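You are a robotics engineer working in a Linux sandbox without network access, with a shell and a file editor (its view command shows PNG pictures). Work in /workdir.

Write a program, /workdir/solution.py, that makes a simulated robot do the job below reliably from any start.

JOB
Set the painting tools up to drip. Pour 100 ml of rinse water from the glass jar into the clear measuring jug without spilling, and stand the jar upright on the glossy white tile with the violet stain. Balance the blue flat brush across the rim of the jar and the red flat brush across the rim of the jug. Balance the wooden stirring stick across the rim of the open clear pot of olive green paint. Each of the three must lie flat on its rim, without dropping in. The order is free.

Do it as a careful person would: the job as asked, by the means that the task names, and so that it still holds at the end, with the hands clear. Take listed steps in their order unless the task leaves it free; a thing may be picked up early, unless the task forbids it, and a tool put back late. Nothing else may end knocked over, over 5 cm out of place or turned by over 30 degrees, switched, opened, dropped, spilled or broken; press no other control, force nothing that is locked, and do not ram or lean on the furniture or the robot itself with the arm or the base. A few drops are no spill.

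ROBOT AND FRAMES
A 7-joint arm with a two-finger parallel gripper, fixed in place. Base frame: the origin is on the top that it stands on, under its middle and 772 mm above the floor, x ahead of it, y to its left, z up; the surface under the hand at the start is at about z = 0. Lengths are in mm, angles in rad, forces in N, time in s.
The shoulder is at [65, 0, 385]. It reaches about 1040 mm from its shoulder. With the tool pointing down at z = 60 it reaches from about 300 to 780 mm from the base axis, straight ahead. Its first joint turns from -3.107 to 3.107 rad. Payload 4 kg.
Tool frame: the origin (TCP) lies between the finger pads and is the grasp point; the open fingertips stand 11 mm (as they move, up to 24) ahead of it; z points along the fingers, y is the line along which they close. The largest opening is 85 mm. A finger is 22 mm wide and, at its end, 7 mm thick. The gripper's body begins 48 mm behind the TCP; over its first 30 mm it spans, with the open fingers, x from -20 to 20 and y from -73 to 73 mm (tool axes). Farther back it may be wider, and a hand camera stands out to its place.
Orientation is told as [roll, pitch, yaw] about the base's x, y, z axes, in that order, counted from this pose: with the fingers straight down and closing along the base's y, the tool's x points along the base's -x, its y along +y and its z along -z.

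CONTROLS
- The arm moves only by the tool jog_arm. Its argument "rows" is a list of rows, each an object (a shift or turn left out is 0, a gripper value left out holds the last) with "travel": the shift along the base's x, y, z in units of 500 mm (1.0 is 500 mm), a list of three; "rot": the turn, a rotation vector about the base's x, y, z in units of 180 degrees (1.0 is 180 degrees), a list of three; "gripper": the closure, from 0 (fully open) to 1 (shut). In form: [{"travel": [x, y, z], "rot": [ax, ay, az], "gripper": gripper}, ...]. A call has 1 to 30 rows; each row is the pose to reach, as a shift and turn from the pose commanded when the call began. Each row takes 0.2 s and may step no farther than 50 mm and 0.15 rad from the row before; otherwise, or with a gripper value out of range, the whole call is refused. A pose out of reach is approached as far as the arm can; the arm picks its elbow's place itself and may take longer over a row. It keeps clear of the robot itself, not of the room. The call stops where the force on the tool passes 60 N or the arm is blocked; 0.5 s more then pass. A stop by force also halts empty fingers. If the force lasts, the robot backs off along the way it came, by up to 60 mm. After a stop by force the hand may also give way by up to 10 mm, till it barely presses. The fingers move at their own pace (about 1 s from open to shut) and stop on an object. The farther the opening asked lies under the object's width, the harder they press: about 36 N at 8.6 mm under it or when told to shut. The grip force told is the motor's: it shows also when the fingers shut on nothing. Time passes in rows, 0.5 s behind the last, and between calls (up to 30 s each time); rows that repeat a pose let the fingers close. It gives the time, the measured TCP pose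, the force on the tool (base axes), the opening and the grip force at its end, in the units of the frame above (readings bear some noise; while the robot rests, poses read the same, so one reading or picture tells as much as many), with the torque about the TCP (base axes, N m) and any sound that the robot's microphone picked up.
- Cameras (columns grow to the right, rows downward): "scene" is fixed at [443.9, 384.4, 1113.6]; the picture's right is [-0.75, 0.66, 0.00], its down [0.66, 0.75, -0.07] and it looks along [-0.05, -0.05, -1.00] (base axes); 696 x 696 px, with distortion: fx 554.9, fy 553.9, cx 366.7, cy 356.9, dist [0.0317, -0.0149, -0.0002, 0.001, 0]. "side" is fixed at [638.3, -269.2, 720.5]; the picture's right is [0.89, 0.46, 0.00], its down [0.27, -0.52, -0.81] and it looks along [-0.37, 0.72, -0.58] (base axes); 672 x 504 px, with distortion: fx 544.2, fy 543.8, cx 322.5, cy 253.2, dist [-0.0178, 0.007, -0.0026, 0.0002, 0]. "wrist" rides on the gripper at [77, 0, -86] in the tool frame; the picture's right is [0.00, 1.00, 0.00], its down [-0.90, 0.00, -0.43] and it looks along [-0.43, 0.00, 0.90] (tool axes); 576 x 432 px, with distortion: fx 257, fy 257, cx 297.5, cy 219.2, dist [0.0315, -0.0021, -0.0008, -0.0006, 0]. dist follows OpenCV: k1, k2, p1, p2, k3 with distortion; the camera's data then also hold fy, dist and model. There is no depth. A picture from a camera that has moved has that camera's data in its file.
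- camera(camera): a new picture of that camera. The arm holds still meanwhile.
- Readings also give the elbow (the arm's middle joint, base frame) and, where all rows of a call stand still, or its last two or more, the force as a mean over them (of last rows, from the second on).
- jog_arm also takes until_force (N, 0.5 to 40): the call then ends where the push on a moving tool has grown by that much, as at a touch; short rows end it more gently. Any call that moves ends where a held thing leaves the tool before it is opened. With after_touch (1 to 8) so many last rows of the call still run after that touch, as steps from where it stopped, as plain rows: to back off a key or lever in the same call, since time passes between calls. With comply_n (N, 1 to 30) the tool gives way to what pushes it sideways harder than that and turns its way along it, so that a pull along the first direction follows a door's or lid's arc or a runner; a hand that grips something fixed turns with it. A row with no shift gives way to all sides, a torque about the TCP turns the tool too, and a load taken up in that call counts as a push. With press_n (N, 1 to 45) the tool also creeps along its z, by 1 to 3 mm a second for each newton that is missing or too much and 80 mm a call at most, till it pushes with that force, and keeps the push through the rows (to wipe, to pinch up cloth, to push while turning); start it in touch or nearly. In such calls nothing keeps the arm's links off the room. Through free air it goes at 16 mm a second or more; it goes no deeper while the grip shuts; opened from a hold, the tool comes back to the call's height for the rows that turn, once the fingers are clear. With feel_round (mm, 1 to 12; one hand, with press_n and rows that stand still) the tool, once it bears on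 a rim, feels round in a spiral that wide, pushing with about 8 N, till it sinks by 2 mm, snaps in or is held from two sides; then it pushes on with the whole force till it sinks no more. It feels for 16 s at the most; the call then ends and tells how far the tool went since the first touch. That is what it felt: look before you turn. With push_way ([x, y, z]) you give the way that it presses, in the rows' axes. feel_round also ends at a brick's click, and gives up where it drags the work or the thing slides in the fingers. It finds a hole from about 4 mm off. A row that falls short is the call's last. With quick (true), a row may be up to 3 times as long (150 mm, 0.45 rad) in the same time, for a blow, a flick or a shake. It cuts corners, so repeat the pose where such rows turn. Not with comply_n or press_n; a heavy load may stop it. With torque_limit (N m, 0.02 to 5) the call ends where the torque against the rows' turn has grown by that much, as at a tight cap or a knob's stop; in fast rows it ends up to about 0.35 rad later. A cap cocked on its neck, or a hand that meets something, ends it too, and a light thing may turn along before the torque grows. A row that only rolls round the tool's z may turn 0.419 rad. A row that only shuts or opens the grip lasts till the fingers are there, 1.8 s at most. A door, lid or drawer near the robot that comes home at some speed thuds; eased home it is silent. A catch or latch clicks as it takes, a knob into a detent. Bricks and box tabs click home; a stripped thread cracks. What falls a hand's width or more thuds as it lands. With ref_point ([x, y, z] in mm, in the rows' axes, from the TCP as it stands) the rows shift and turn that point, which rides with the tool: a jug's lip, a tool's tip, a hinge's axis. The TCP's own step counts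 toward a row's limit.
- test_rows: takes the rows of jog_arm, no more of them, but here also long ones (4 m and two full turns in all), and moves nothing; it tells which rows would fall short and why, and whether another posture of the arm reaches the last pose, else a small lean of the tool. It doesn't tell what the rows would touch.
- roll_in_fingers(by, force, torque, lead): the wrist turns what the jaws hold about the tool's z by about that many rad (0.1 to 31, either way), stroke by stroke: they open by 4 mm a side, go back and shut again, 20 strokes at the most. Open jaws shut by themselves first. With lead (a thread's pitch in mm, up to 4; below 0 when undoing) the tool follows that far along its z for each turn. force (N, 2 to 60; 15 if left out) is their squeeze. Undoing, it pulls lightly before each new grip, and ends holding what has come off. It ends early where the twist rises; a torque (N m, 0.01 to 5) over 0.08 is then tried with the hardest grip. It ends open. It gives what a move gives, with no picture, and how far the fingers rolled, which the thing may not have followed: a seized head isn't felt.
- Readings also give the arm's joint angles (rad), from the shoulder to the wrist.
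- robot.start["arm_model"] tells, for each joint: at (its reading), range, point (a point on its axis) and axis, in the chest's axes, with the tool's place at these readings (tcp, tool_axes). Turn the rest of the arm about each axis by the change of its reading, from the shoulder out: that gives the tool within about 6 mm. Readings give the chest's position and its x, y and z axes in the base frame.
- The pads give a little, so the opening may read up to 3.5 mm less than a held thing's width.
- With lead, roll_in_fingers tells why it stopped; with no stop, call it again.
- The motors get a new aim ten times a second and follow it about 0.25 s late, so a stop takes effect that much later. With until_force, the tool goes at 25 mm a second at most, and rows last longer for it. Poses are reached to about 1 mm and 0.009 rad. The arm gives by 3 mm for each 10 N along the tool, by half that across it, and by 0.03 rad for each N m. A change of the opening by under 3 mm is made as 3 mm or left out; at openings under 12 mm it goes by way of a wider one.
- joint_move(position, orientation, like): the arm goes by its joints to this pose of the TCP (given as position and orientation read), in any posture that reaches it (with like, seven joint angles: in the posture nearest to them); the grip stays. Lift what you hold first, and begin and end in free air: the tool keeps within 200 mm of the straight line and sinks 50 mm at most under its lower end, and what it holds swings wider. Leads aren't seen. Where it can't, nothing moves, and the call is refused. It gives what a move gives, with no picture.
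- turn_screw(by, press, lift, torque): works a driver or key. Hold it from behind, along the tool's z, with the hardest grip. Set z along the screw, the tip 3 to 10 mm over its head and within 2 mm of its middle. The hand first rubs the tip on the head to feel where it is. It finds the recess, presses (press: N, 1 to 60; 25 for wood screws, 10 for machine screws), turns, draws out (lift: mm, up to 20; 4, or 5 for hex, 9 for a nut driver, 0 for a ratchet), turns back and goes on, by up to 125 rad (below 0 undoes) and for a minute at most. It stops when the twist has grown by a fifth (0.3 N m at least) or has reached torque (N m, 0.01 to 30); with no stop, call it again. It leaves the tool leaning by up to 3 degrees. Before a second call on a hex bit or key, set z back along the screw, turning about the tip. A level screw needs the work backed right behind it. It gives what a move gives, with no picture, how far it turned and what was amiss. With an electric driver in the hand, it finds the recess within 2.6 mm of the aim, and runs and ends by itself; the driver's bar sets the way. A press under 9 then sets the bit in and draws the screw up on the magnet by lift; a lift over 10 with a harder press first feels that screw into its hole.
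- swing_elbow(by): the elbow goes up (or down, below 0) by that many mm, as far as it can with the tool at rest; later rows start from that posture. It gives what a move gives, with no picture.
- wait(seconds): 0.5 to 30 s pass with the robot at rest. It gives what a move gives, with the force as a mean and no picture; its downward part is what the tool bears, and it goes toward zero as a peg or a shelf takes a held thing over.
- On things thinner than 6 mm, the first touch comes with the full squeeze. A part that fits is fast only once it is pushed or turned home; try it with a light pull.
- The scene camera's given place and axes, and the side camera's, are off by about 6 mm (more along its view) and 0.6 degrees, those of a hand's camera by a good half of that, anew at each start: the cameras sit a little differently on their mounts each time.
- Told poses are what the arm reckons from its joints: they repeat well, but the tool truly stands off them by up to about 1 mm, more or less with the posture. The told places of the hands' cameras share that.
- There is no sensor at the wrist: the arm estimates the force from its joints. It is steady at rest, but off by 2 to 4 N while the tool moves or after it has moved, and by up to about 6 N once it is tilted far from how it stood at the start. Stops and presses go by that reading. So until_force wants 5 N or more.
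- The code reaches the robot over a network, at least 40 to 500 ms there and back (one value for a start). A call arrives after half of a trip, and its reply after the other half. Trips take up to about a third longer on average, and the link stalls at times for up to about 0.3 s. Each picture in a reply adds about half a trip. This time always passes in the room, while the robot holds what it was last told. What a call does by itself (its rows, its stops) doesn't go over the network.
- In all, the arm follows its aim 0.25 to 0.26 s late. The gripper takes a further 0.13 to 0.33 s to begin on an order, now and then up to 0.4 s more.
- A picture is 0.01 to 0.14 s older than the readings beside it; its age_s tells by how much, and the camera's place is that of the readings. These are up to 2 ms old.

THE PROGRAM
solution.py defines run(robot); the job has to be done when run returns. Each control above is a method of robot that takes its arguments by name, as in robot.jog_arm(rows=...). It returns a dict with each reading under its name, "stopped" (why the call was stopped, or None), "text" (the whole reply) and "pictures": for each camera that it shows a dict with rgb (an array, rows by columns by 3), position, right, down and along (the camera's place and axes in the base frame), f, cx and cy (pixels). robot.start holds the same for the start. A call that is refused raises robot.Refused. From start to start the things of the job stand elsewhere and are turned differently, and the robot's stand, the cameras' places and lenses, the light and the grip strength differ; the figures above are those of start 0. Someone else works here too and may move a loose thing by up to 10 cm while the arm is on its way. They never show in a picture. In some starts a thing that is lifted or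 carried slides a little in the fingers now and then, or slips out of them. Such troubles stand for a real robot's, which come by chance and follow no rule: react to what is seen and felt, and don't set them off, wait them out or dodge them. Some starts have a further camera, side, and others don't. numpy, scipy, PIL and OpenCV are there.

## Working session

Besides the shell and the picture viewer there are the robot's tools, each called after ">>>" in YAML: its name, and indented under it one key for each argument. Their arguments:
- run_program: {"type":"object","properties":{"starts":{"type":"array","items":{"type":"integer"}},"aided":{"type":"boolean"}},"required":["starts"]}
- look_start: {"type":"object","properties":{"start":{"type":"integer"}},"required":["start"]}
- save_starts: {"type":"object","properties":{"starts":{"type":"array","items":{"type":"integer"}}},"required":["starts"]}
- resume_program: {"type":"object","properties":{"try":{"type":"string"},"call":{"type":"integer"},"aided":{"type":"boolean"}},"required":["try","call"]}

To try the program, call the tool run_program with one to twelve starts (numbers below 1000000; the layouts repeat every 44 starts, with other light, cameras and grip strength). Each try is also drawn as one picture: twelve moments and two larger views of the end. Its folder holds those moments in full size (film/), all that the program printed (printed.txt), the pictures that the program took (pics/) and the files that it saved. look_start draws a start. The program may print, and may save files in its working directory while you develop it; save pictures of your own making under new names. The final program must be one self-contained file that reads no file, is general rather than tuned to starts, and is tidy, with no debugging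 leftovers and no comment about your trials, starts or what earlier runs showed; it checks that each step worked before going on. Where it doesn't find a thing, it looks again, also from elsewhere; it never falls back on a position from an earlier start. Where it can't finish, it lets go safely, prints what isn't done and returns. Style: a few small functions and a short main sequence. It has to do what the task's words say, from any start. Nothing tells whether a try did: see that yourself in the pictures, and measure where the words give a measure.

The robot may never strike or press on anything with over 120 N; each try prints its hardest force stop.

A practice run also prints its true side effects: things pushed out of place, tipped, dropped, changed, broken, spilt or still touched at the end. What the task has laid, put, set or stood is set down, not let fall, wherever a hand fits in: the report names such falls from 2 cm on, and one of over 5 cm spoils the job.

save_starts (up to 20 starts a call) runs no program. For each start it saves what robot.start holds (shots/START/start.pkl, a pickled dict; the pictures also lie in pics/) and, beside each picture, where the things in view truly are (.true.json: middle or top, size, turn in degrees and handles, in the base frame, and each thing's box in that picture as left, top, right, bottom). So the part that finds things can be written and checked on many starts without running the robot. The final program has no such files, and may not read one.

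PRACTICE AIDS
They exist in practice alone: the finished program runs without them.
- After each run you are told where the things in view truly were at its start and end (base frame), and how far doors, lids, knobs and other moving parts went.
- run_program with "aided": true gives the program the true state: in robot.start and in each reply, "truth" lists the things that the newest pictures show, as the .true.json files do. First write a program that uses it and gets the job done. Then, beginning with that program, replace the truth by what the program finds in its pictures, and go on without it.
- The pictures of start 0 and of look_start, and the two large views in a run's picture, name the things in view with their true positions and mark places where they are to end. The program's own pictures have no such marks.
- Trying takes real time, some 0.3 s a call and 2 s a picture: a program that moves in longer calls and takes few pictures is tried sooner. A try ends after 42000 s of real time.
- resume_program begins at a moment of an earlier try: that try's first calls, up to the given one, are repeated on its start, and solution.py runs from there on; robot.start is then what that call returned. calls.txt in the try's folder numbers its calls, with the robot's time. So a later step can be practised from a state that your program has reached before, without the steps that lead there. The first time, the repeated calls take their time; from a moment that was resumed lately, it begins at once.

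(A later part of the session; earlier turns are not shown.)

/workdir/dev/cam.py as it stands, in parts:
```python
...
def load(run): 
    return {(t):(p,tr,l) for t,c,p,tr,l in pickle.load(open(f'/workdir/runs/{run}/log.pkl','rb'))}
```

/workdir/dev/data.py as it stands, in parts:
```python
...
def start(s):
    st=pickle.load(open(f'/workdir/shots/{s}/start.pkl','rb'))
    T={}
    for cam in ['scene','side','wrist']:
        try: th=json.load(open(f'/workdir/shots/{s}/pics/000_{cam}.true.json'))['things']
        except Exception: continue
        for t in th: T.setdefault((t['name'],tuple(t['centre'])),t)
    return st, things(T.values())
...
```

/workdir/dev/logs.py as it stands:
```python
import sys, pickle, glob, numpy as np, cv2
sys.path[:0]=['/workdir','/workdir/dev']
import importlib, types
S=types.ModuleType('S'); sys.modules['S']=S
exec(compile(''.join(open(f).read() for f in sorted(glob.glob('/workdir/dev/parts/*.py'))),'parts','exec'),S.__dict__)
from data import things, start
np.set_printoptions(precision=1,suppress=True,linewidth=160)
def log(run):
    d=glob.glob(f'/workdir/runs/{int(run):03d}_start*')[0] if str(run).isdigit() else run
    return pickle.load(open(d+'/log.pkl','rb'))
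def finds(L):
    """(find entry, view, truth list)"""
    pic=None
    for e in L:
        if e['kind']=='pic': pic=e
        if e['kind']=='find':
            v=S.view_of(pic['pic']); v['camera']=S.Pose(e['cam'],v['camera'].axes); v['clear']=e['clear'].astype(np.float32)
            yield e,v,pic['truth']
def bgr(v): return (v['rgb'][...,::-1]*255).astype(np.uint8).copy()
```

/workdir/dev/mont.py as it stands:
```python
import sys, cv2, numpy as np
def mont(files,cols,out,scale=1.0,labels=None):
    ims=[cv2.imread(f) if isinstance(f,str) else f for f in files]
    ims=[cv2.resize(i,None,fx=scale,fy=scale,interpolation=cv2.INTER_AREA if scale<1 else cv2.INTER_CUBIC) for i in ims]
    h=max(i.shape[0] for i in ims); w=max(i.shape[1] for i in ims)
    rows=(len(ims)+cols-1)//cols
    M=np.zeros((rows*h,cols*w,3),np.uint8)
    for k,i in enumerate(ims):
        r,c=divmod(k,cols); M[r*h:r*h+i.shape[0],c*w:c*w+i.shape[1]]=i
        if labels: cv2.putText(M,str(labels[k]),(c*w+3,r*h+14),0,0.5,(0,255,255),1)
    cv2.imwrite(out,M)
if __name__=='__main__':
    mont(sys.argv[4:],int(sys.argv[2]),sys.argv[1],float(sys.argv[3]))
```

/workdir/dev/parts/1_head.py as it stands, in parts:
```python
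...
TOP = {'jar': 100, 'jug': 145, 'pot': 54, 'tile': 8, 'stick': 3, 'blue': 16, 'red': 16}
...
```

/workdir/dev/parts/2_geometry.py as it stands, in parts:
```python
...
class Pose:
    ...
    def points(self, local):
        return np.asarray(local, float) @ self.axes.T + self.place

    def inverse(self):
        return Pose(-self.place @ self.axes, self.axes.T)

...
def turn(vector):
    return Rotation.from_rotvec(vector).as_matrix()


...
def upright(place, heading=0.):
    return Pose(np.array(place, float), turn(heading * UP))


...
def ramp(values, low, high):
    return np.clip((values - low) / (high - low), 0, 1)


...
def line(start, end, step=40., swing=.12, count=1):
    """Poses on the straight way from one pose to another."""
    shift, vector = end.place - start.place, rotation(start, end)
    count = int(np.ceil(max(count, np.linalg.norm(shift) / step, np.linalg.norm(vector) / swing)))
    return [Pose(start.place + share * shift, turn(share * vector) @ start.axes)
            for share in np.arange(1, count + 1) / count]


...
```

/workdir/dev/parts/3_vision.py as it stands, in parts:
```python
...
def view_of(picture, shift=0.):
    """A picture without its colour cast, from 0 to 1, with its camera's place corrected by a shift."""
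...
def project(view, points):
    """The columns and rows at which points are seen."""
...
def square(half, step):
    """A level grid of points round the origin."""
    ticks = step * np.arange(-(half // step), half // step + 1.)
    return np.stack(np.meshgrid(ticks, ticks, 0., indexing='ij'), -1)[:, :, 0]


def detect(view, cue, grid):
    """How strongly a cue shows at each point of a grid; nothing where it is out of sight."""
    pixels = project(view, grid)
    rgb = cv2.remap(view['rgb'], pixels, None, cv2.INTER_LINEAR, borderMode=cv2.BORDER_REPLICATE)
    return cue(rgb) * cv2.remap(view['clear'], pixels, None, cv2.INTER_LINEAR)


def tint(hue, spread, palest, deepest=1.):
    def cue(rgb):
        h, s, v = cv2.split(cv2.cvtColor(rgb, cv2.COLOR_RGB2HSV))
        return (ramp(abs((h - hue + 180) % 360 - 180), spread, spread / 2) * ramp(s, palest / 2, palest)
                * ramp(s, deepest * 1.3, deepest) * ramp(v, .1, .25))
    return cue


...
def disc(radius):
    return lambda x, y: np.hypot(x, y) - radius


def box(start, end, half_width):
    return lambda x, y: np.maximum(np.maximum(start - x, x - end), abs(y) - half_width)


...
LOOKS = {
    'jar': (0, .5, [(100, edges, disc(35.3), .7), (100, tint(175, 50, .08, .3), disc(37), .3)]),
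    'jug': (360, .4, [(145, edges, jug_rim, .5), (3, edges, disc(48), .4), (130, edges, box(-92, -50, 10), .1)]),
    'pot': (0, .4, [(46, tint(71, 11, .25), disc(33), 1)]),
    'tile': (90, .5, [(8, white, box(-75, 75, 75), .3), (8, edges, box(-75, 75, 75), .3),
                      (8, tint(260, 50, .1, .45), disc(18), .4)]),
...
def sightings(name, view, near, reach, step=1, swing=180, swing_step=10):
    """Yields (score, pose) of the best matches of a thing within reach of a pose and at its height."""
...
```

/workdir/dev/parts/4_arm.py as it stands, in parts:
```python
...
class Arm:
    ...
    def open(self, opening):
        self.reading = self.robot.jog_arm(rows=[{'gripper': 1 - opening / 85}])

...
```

```bash
cd /workdir && tail -5 runs/011_start20/printed.txt; tail -3 runs/011_start20/calls.txt; cat > dev/showfinds.py <<'EOF'
import sys; sys.path.insert(0,'/workdir/dev')
from logs import *
from mont import mont
# showfinds.py name run:start[:max] ...
ims=[]; labs=[]
for a in sys.argv[2:]:
    r,s,*m=a.split(':'); k=0
    for e,v,t in finds(log(f'/workdir/runs/{int(r):03d}_start{s}')):
        if e['name'] not in sys.argv[1].split(','): continue
        k+=1
        if m and not (int(m[0].split('-')[0])<=k<=int(m[0].split('-')[-1])): continue
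        im=bgr(v); p=S.project(v,e['near'][0]+S.TOP[e['name']]*S.UP); cv2.circle(im,tuple(p.astype(int)),3,(0,0,255),-1)
        if e['got']: p=S.project(v,e['got'][0]+S.TOP[e['name']]*S.UP); cv2.circle(im,tuple(p.astype(int)),2,(0,255,0),-1)
        ims.append(im); labs.append(f"{s} {e['name']} {e['score']:.2f}")
mont(ims,4,'/workdir/view/m.png',.7,labs)
EOF
python dev/showfinds.py tile 11:22:1-6 11:34:1-3 11:0 11:1 11:3
```

```text
[13 21s] find jar 0.85 [672.7 200.3   0. ] h0
[18 34s] find jar 0.83 [671.7 196.3   0. ] h0
[23 45s] find jar 0.85 [672.7 200.3   0. ] h0
[28 56s] find jar 0.83 [669.7 201.3   0. ] h0
[28 56s] calibrate [-2.6  0.5 -0.3]
26 54.6 s jog_arm
27 56.0 s wait
28 56.4 s camera
```

View /workdir/view/m.png

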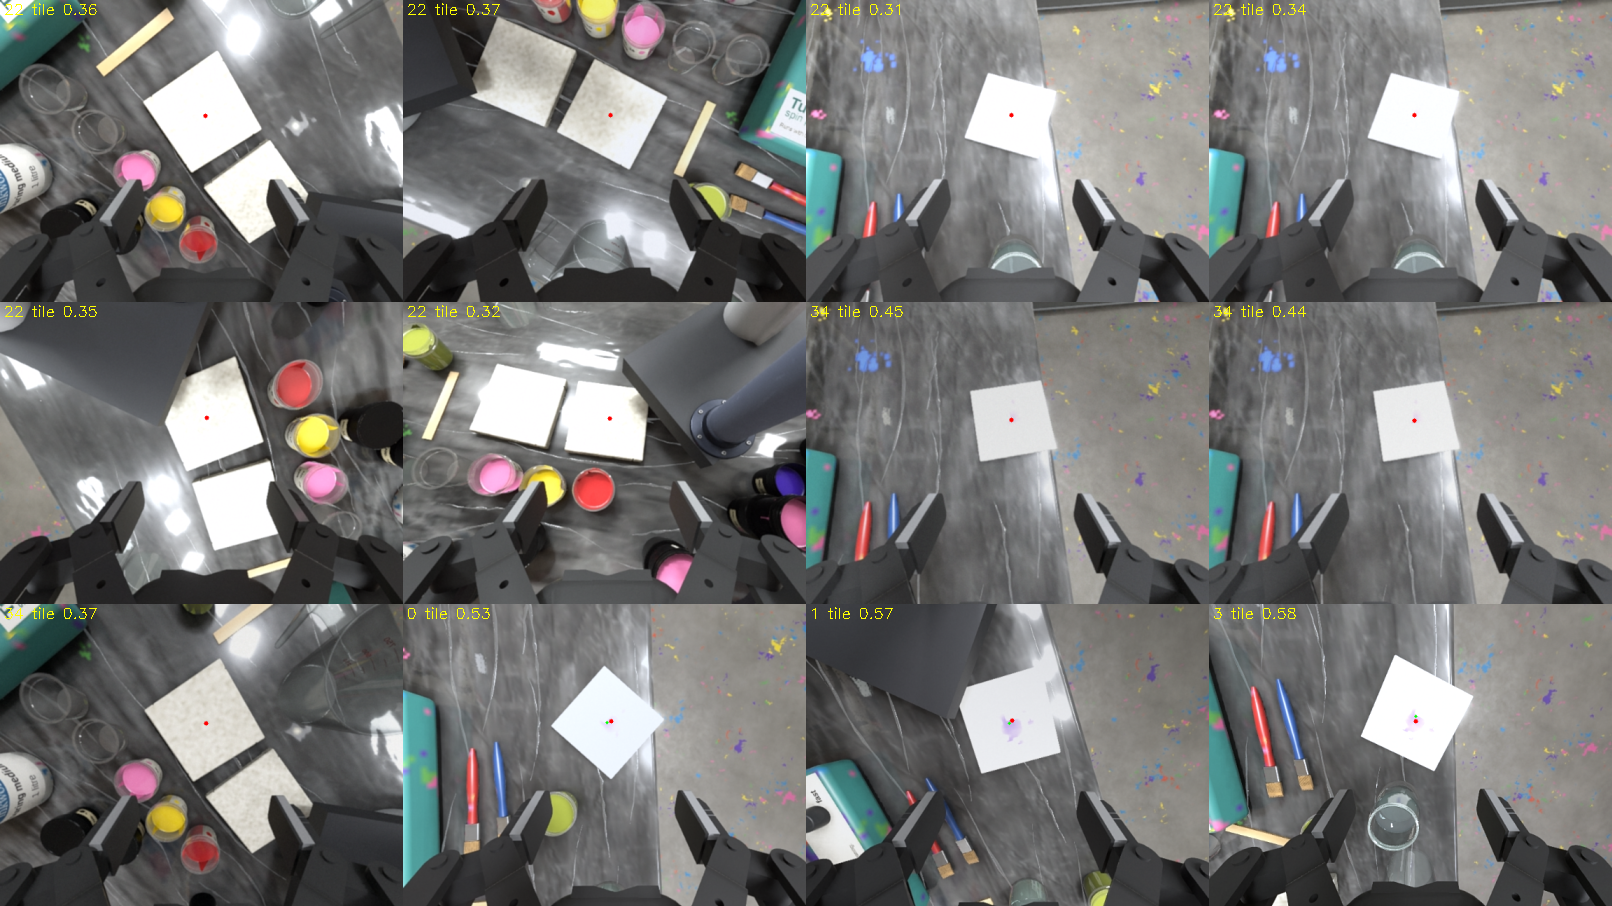

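```bash
cd /workdir && cat > /tmp/t3.py <<'EOF'
import sys; sys.path.insert(0,'/workdir/dev')
from logs import *
from mont import mont
rows=[]
def test(tag,pic,c,y):
    v=S.view_of(pic); p=np.r_[c,8]; px=S.project(v,p); H,W=v['rgb'].shape[:2]
    if v['camera'].inverse().points(p)[2]<50 or not (20<px[0]<W-20 and 20<px[1]<(H*.58 if W==576 else H-20)): return
    d=v['camera'].place-p; inc=np.degrees(np.arccos(d[2]/np.linalg.norm(d)))
    g=p+S.square(90,1.5)@S.turn(y*S.UP).T
    im=cv2.remap(bgr(v),S.project(v,g),None,cv2.INTER_LINEAR)
    vi=S.detect(v,S.tint(260,50,.1,.45),g); k=cv2.blur(vi,(21,21))[40:80,40:80].max()
    rows.append((inc,k,tag,im))
for d in sorted(glob.glob('/workdir/runs/011_*/log.pkl')):
    L=pickle.load(open(d,'rb')); s=int(d.split('start')[1].split('/')[0]); T=start(s)[1]
    if 'tile' not in T: continue
    last=None
    for e in L:
        if e['kind']=='pic' and e['n']<92: test(f"{s}{e['cam'][0]}",e['pic'],*T['tile'])
for s in range(60):
    st,T=start(s)
    if 'tile' in T and 'wrist' in st['pictures']: test(f'{s}w',st['pictures']['wrist'],*T['tile'])
rows.sort(key=lambda r:r[0]); print(len(rows))
mont([r[3] for r in rows],13,'/workdir/view/m.png',1,[f'{r[2]} {r[0]:.0f} {r[1]:.2f}' for r in rows])
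EOF
sed -i 's/(0,255,255),1)/(0,0,255),1)/' dev/mont.py; python /tmp/t3.py
```

```text
45
```

View /workdir/view/m.png

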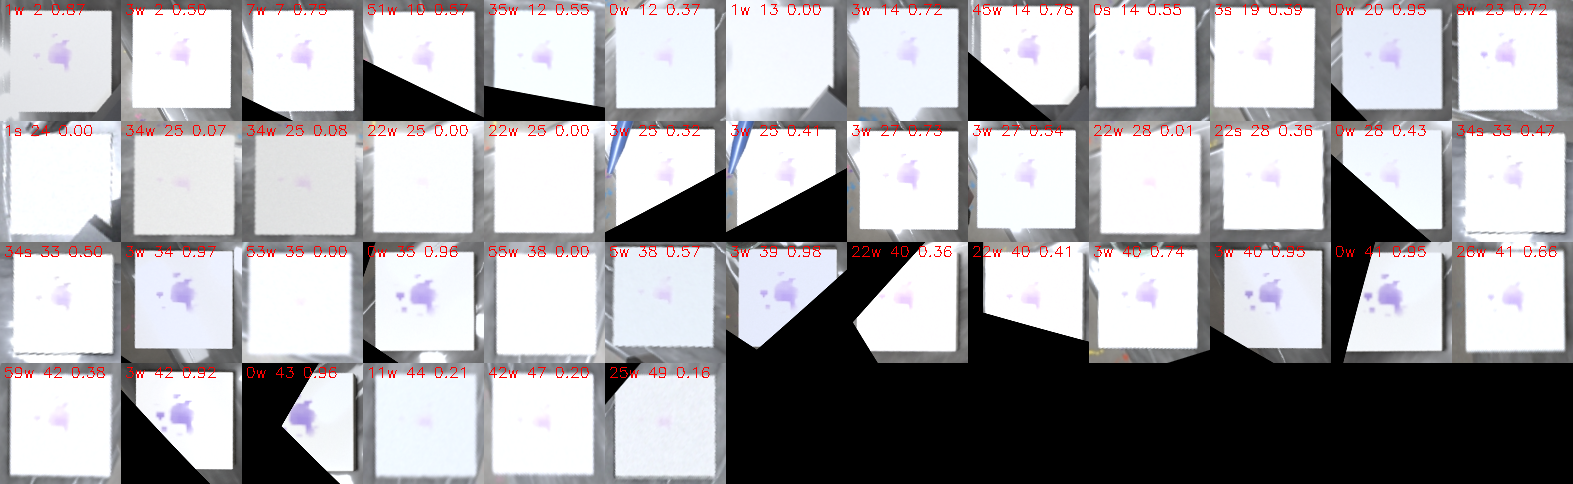

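```bash
cd /workdir && cat > /tmp/t4.py <<'EOF'
import sys; sys.path.insert(0,'/workdir/dev')
from logs import *
import json
def violet(rgb):
    r,g,b=cv2.split(cv2.GaussianBlur(rgb,(0,0),1))
    return S.ramp(np.minimum(r,b)-g,.004,.025)*S.ramp(b,.6,.8)
def violet2(rgb):
    r,g,b=cv2.split(cv2.GaussianBlur(rgb,(0,0),1.5))
    d=(r+b)/2-g
    return S.ramp(d-cv2.GaussianBlur(d,(0,0),15),.002,.012)*S.ramp(b,.6,.8)
rows={'tile':[],'canvas':[]}
def test(tag,pic,c,y,kind):
    v=S.view_of(pic); p=np.r_[c,8 if kind=='tile' else 18]; px=S.project(v,p); H,W=v['rgb'].shape[:2]
    if v['camera'].inverse().points(p)[2]<50 or not (40<px[0]<W-40 and 40<px[1]<(H*.55 if W==576 else H-40)): return
    out=[]
    for part in [(8,S.white,S.box(-75,75,75),1),(8,S.edges,S.box(-75,75,75),1),(8,violet,S.disc(15),1),(8,violet2,S.disc(15),1)]:
        S.LOOKS['x']=(90,0,[part]); out.append(next(S.sightings('x',v,S.upright(np.r_[c,0],y),25,swing=0))[0])
    rows[kind].append((tag,*out))
def canv(ts): return {(tuple(t['centre'][:2]),np.radians(t['yaw'])) for t in ts if t['name']=='canvas'}
for d in sorted(glob.glob('/workdir/runs/011_*/log.pkl')):
    L=pickle.load(open(d,'rb')); s=int(d.split('start')[1].split('/')[0]); T=start(s)[1]
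    for e in L:
        if e['kind']=='pic' and e['n']<92:
            test(f"{s}{e['cam'][0]}",e['pic'],*T['tile'],'tile')
            for c,y in canv(e['truth']): test(f"{s}{e['cam'][0]}",e['pic'],c,y,'canvas')
for s in range(60):
    st,T=start(s)
    for cam in ('wrist','scene'):
        if 'tile' in T: test(f'{s}{cam[0]}',st['pictures'][cam],*T['tile'],'tile')
        for c,y in canv(json.load(open(f'/workdir/shots/{s}/pics/000_{cam}.true.json'))['things']): test(f'{s}{cam[0]}',st['pictures'][cam],c,y,'canvas')
for k,r in rows.items():
    a=np.array([x[1:] for x in r]); print(k,len(a)); 
    with np.printoptions(precision=2): print(np.percentile(a,[0,5,10,25,50,75,90,95,100],axis=0).T)
print([(x[0],*np.round(x[1:],2).tolist()) for x in rows['tile'] if x[4]<.45])
print([(x[0],*np.round(x[1:],2).tolist()) for x in rows['canvas'] if x[4]>.25])
EOF
python /tmp/t4.py
```

```text
tile 95
[[0.27 0.39 0.42 0.53 0.65 0.75 0.85 0.87 0.91]
 [0.42 0.55 0.61 0.68 0.76 0.81 0.84 0.87 0.91]
 [0.   0.   0.2  0.54 0.67 0.75 0.8  0.8  0.82]
 [0.   0.04 0.34 0.62 0.7  0.76 0.78 0.8  0.81]]
canvas 65
[[0.22 0.43 0.55 0.64 0.72 0.81 0.85 0.9  0.93]
 [0.15 0.39 0.44 0.56 0.7  0.79 0.84 0.86 0.92]
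 [0.   0.   0.   0.   0.   0.   0.   0.   0.02]
 [0.   0.   0.   0.01 0.03 0.06 0.09 0.11 0.19]]
[('1s', 0.27, 0.59, 0.0, 0.0), ('1w', 0.34, 0.42, 0.0, 0.09), ('22w', 0.49, 0.83, 0.41, 0.41), ('22w', 0.39, 0.71, 0.01, 0.01), ('22w', 0.42, 0.73, 0.19, 0.34), ('1s', 0.27, 0.59, 0.0, 0.0), ('15s', 0.49, 0.65, 0.26, 0.33), ('24s', 0.43, 0.57, 0.3, 0.35), ('33s', 0.42, 0.72, 0.0, 0.0), ('43s', 0.71, 0.82, 0.17, 0.19), ('53w', 0.39, 0.78, 0.13, 0.22), ('55w', 0.4, 0.79, 0.0, 0.0), ('55s', 0.36, 0.65, 0.03, 0.05), ('58s', 0.4, 0.72, 0.28, 0.37)]
[]
```

```bash
cd /workdir && cat > /tmp/t5.py <<'EOF'
import sys; sys.path.insert(0,'/workdir/dev')
from logs import *
L=log('/workdir/runs/011_start0')
for e in L:
    if e['kind']=='jog_arm' and 127<=e['n']<=160:
        r=e['r']; print(e['n'],len(e['kw']['rows']),np.array(e['kw']['rows'][-1].get('travel',[0,0,0]))*500,e['kw'].get('until_force'),r['position'],np.degrees(r['orientation']),r['contact_force'],r['torque'],r['finger_gap'],str(r['stopped'])[:20])
seen=set()
for e in L:
    if e['kind']=='pic':
        for t in e['truth']:
            if t['name'] not in seen and ('spin' in t['name'] or 'dial' in t['name']): seen.add(t['name']); print({k:v for k,v in t.items() if k!='box'})
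from mont import mont
ims=[]
F=[(e,v,t) for e,v,t in finds(L) if e['name'] in('red','blue','pot','stick')]
for e,v,t in [F[i] for i in (0,1,2,3,4,-1)]:
  for h in (50,60,70):
    g=np.array([385,651,h])+S.square(130,1)@S.turn(np.radians(45)*S.UP).T
    im=cv2.remap(bgr(v),S.project(v,g),None,cv2.INTER_LINEAR); 
    for y in (60,70): cv2.line(im,(130+y,0),(130+y,260),(0,0,255),1)
    ims.append(im)
  print((v['camera'].place-[385,651,0])@S.turn(np.radians(45)*S.UP))
mont(ims,6,'/workdir/view/m.png',1)
EOF
python /tmp/t5.py
```

```text
127 1 [0 0 0] None [352.5, 618.2, 151.1] [   0.    15.2 -137. ] [0.6, 0.7, -0.3] [-0.09, -0.09, 0.21] 34.1 None
128 5 [  24.6   22.9 -100.6] None [376.6, 641.4, 51.0] [   0.    15.2 -137. ] [0.9, 0.9, 0.3] [-0.01, 0.08, 0.13] 34.1 None
129 4 [  0.   0. -17.] 6 [377.9, 640.1, 34.3] [  -0.2   15.2 -137.1] [2.3, -1.1, 2.4] [0.15, 0.16, 0.46] 34.1 None
130 14 [  0.   0. -14.] 6 [378.0, 640.1, 32.9] [  -0.5   15.  -136.9] [2.5, -1.9, 1.7] [0.1, 0.23, 0.24] 33.5 stopped in row 4: th
131 1 [0. 0. 1.] None [377.8, 640.1, 33.4] [  -0.4   15.  -136.9] [2.9, -1.6, 1.1] [0.08, 0.21, 0.28] 33.5 None
132 1 [0 0 0] None [377.7, 643.0, 39.8] [  -0.1   15.4 -136.7] [0.9, 1.7, -1.2] [-0.36, 0.04, 0.16] 0.0 stopped in row 1: th
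134 1 [0 0 0] None [378.0, 643.0, 39.8] [  -0.1   15.4 -136.7] [1.6, 1.2, -1.3] [-0.29, 0.08, 0.23] 34.1 None
135 7 [  0.    0.  276.1] None [378.0, 642.4, 316.2] [  -0.1   15.4 -136.7] [1.3, 1.1, -1.5] [-0.05, 0.15, 0.17] 34.1 None
136 1 [0 0 0] None [378.1, 642.7, 316.0] [  -0.1   15.4 -136.7] [1.1, 1.2, -0.4] [-0.15, 0.1, 0.12] 60.1 None
138 5 [ -25.8  -22.1 -158.9] None [352.4, 621.8, 156.9] [   0.5   15.3 -136.6] [0.9, 1.2, -0.6] [-0.22, 0.1, 0.06] 60.1 None
142 8 [ 18.8 -17.4  -2.3] None [371.0, 603.9, 155.1] [  -9.9   15.3 -138.6] [0.7, 0.9, 0.3] [-0.09, 0.15, 0.09] 60.1 None
143 1 [0 0 0] None [370.8, 603.7, 154.4] [  -9.9   15.2 -138.6] [0.5, 0.9, -0.2] [-0.16, 0.0, 0.2] 34.1 None
144 5 [  9.1  39.1 -98.7] None [380.2, 643.5, 55.8] [  -9.9   15.2 -138.6] [0.9, 1.1, -0.4] [-0.12, 0.15, 0.15] 34.1 None
145 4 [  0.   0. -17.] 6 [379.9, 643.0, 38.1] [  -9.9   15.2 -138.6] [1.0, 0.8, 0.8] [-0.17, -0.02, 0.27] 34.1 None
146 14 [  0.   0. -14.] 6 [380.1, 643.6, 28.5] [  -9.8   15.4 -138.6] [-0.1, 0.1, 5.2] [-0.27, -0.03, 0.11] 34.1 None
148 1 [0 0 0] None [380.1, 643.6, 28.5] [  -9.8   15.4 -138.6] [-0.3, 0.2, 5.3] [-0.28, -0.06, 0.09] 34.1 None
149 8 [  0.    0.  290.8] None [379.4, 642.2, 315.4] [  -9.8   15.2 -138.6] [1.0, 0.6, -1.3] [0.04, 0.09, 0.14] 34.1 None
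150 1 [0 0 0] None [379.4, 642.7, 315.4] [  -9.9   15.2 -138.6] [0.3, 0.6, -0.2] [-0.03, 0.01, 0.17] 60.1 None
152 5 [  -9.1  -39.1 -161.2] None [370.9, 603.0, 155.0] [  -9.9   15.2 -138.6] [0.0, 2.5, -1.0] [-0.12, -0.09, 0.02] 60.1 None
156 8 [-19.2  18.9   2.3] None [351.8, 623.1, 157.0] [   0.4   15.3 -136. ] [2.0, 0.8, -1.0] [-0.15, 0.37, 0.13] 60.1 None
157 1 [0 0 0] None [351.9, 622.5, 156.5] [   0.3   15.3 -136. ] [1.5, 0.6, -0.8] [-0.06, 0.21, 0.15] 34.1 None
158 5 [  24.2   23.4 -100.6] None [376.6, 646.1, 55.7] [   0.3   15.2 -136. ] [1.2, 0.5, -0.3] [-0.02, 0.08, 0.1] 34.1 None
159 4 [  0.   0. -17.] 6 [377.4, 644.8, 43.2] [   0.    15.2 -136.1] [2.8, -0.6, 0.5] [-0.01, 0.25, 0.29] 33.5 stopped in row 4: th
160 2 [-1.5 -2.  -9.7] 10 [377.8, 645.2, 43.2] [   0.    15.7 -135.8] [3.3, -2.3, 0.0] [0.16, 0.15, 0.28] 33.5 stopped in row 2: th
{'name': 'speed dial', 'centre': [404.0, 799.0, 81.0], 'handles': [[404.0, 799.0, 84.0]], 'moves': 'turns', 'axis': [0.0, 0.0, -1.0], 'pivot': [404.0, 799.0, 70.0], 'now': 0.0, 'shut_open': [0.0, 120.0]}
{'name': 'spin painter lid', 'centre': [201.0, 874.0, 165.0], 'handles': [[297.0, 778.0, 198.0]], 'moves': 'turns', 'axis': [-0.71, -0.71, 0.0], 'pivot': [86.0, 989.0, 165.0], 'now': -0.0, 'shut_open': [0.0, 98.0]}
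{'name': 'spin painter', 'centre': [224.0, 851.0, 80.0], 'size': [320.0, 407.0, 160.0], 'yaw': 45.0, 'tilt': 0, 'foot_top_z': [0.0, 160.0]}
{'name': 'spin platter', 'centre': [202.0, 873.0, 91.0], 'moves': 'turns', 'axis': [0.0, 0.0, 1.0], 'pivot': [202.0, 873.0, 90.0], 'now': -0.0, 'shut_open': [0.0, 360.0]}
[ -14.8 -166.5  336. ]
[-190.7   11.3  336. ]
[  2.   -8.5 336.2]
[ 12.7 -58.3 335.3]
[ 17.7 -52.2 258.7]
[  9.  -42.6 260.8]
```

View /workdir/view/m.png

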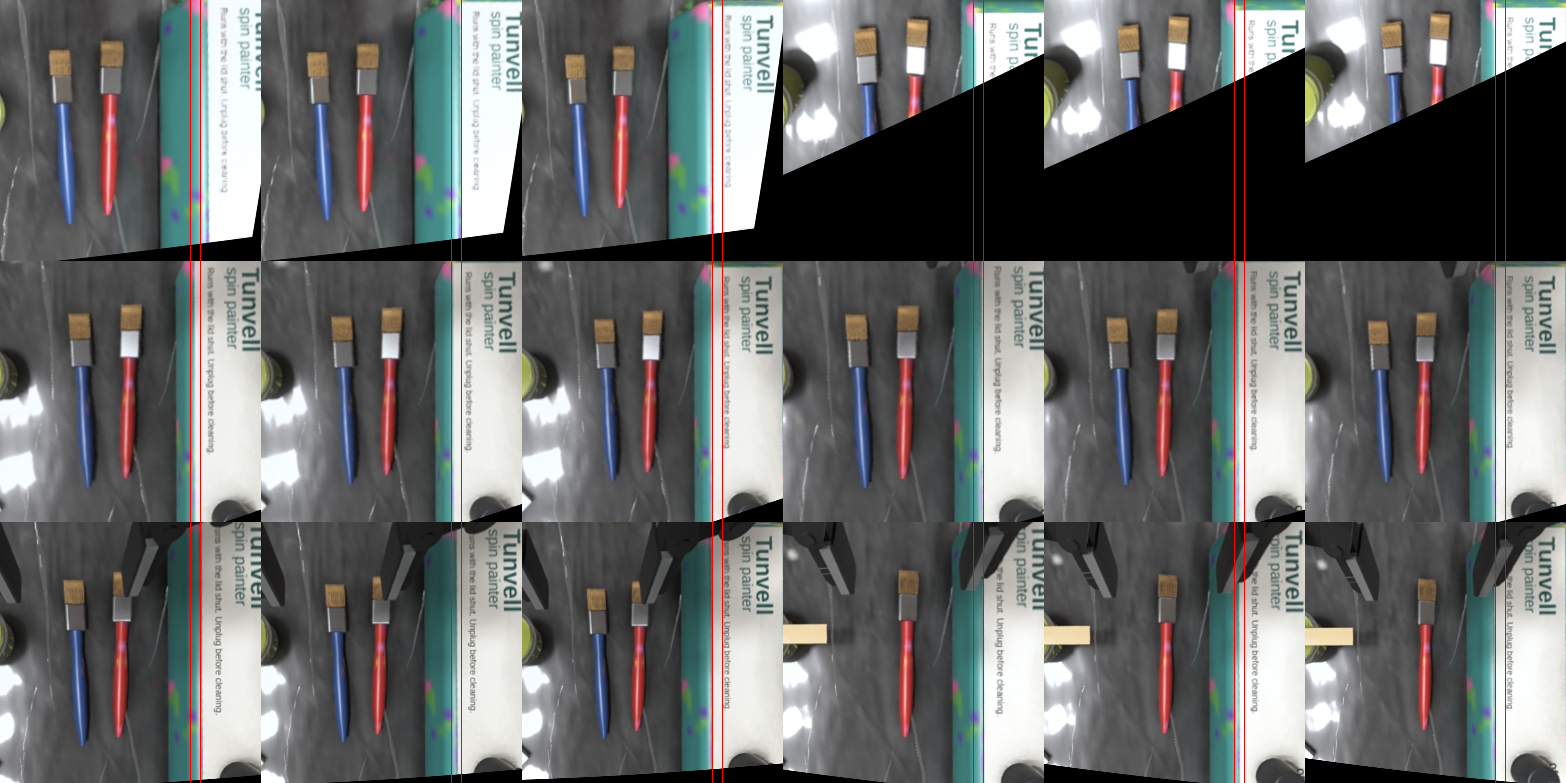

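```bash
cd /workdir && python dev/showfinds.py stick,jug 11:1 11:3:1-1 11:3:6-7 && cp view/m.png view/m1.png && python dev/showfinds.py pot,blue 11:3:5-9 11:1:3-5
```

```text
(no output)
```

View /workdir/view/m1.png

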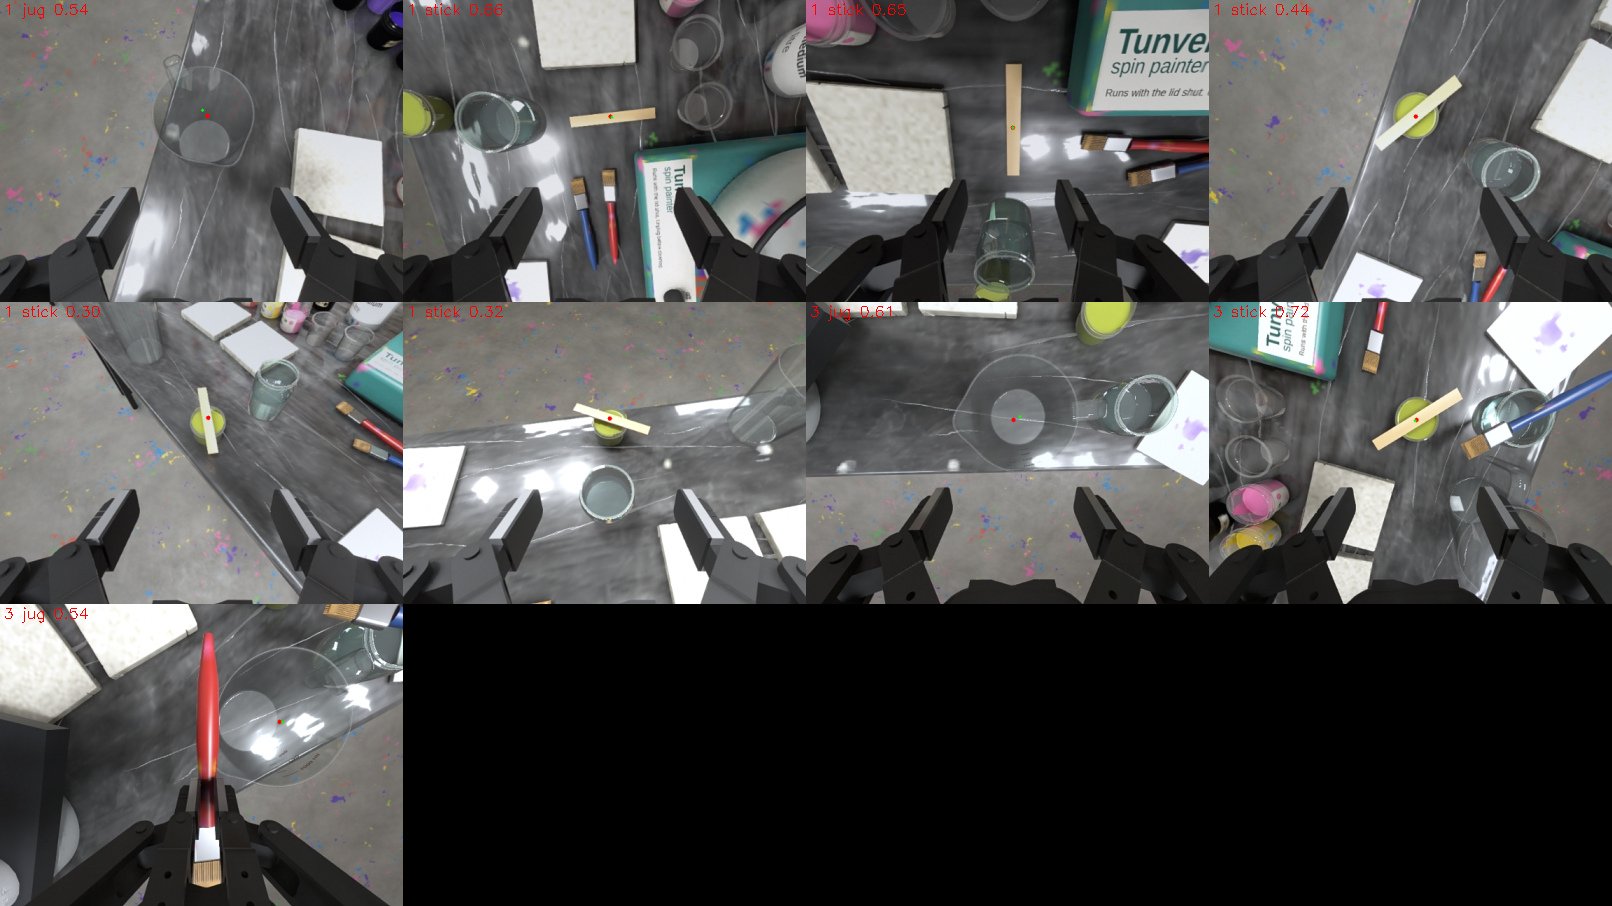

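View /workdir/view/m.png

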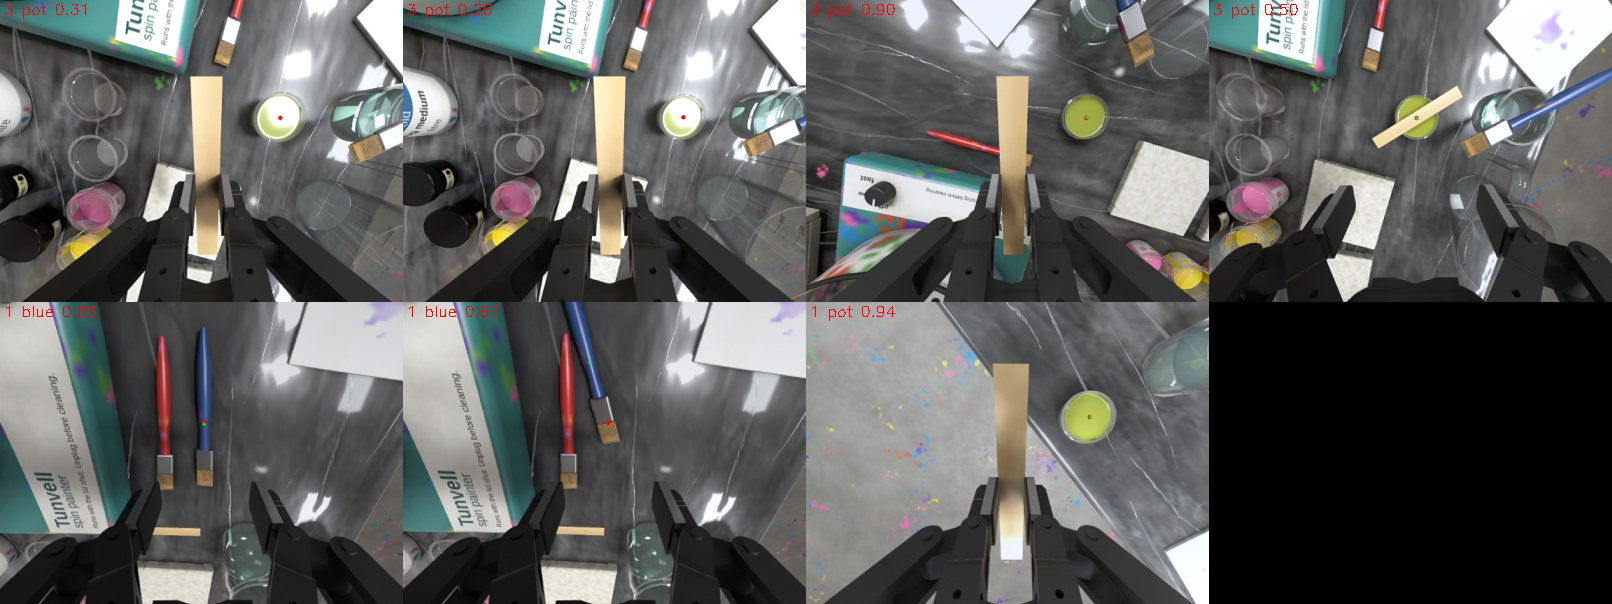

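```bash
cd /workdir && cat > /tmp/t6.py <<'EOF'
import sys; sys.path.insert(0,'/workdir/dev')
from logs import *
from mont import mont
ims=[];labs=[]
for s in (0,1,3,22,34):
    L=log(f'/workdir/runs/011_start{s}'); c,y=start(s)[1]['jug']
    for e,v,t in [f for f in finds(L) if f[0]['name']=='jug'][:2 if s==3 else 1]:
        g=np.r_[c,145]+S.square(110,.6)@S.turn(y*S.UP).T
        im=cv2.remap(bgr(v),S.project(v,g),None,cv2.INTER_CUBIC); im=np.clip((im.astype(float)-50)*2,0,255).astype(np.uint8)
        for a in np.arange(0,360,8):
            a=np.radians(a); r=57.5+13.5*np.exp(-(((a+np.pi)%(2*np.pi)-np.pi)/.33)**2); im[int(183+r*np.cos(a)/.6),int(183+r*np.sin(a)/.6)]=(0,0,255)
        for x in range(-92,-50,4):
            for yy in (-10,10): im[int(183+x/.6),int(183+yy/.6)]=(0,0,255)
        ims.append(im); labs.append(f"{s} cam {(v['camera'].place-np.r_[c,0])@S.turn(y*S.UP)}")
mont(ims,3,'/workdir/view/m.png',1.3,labs)
EOF
python /tmp/t6.py
```

```text
(no output)
```

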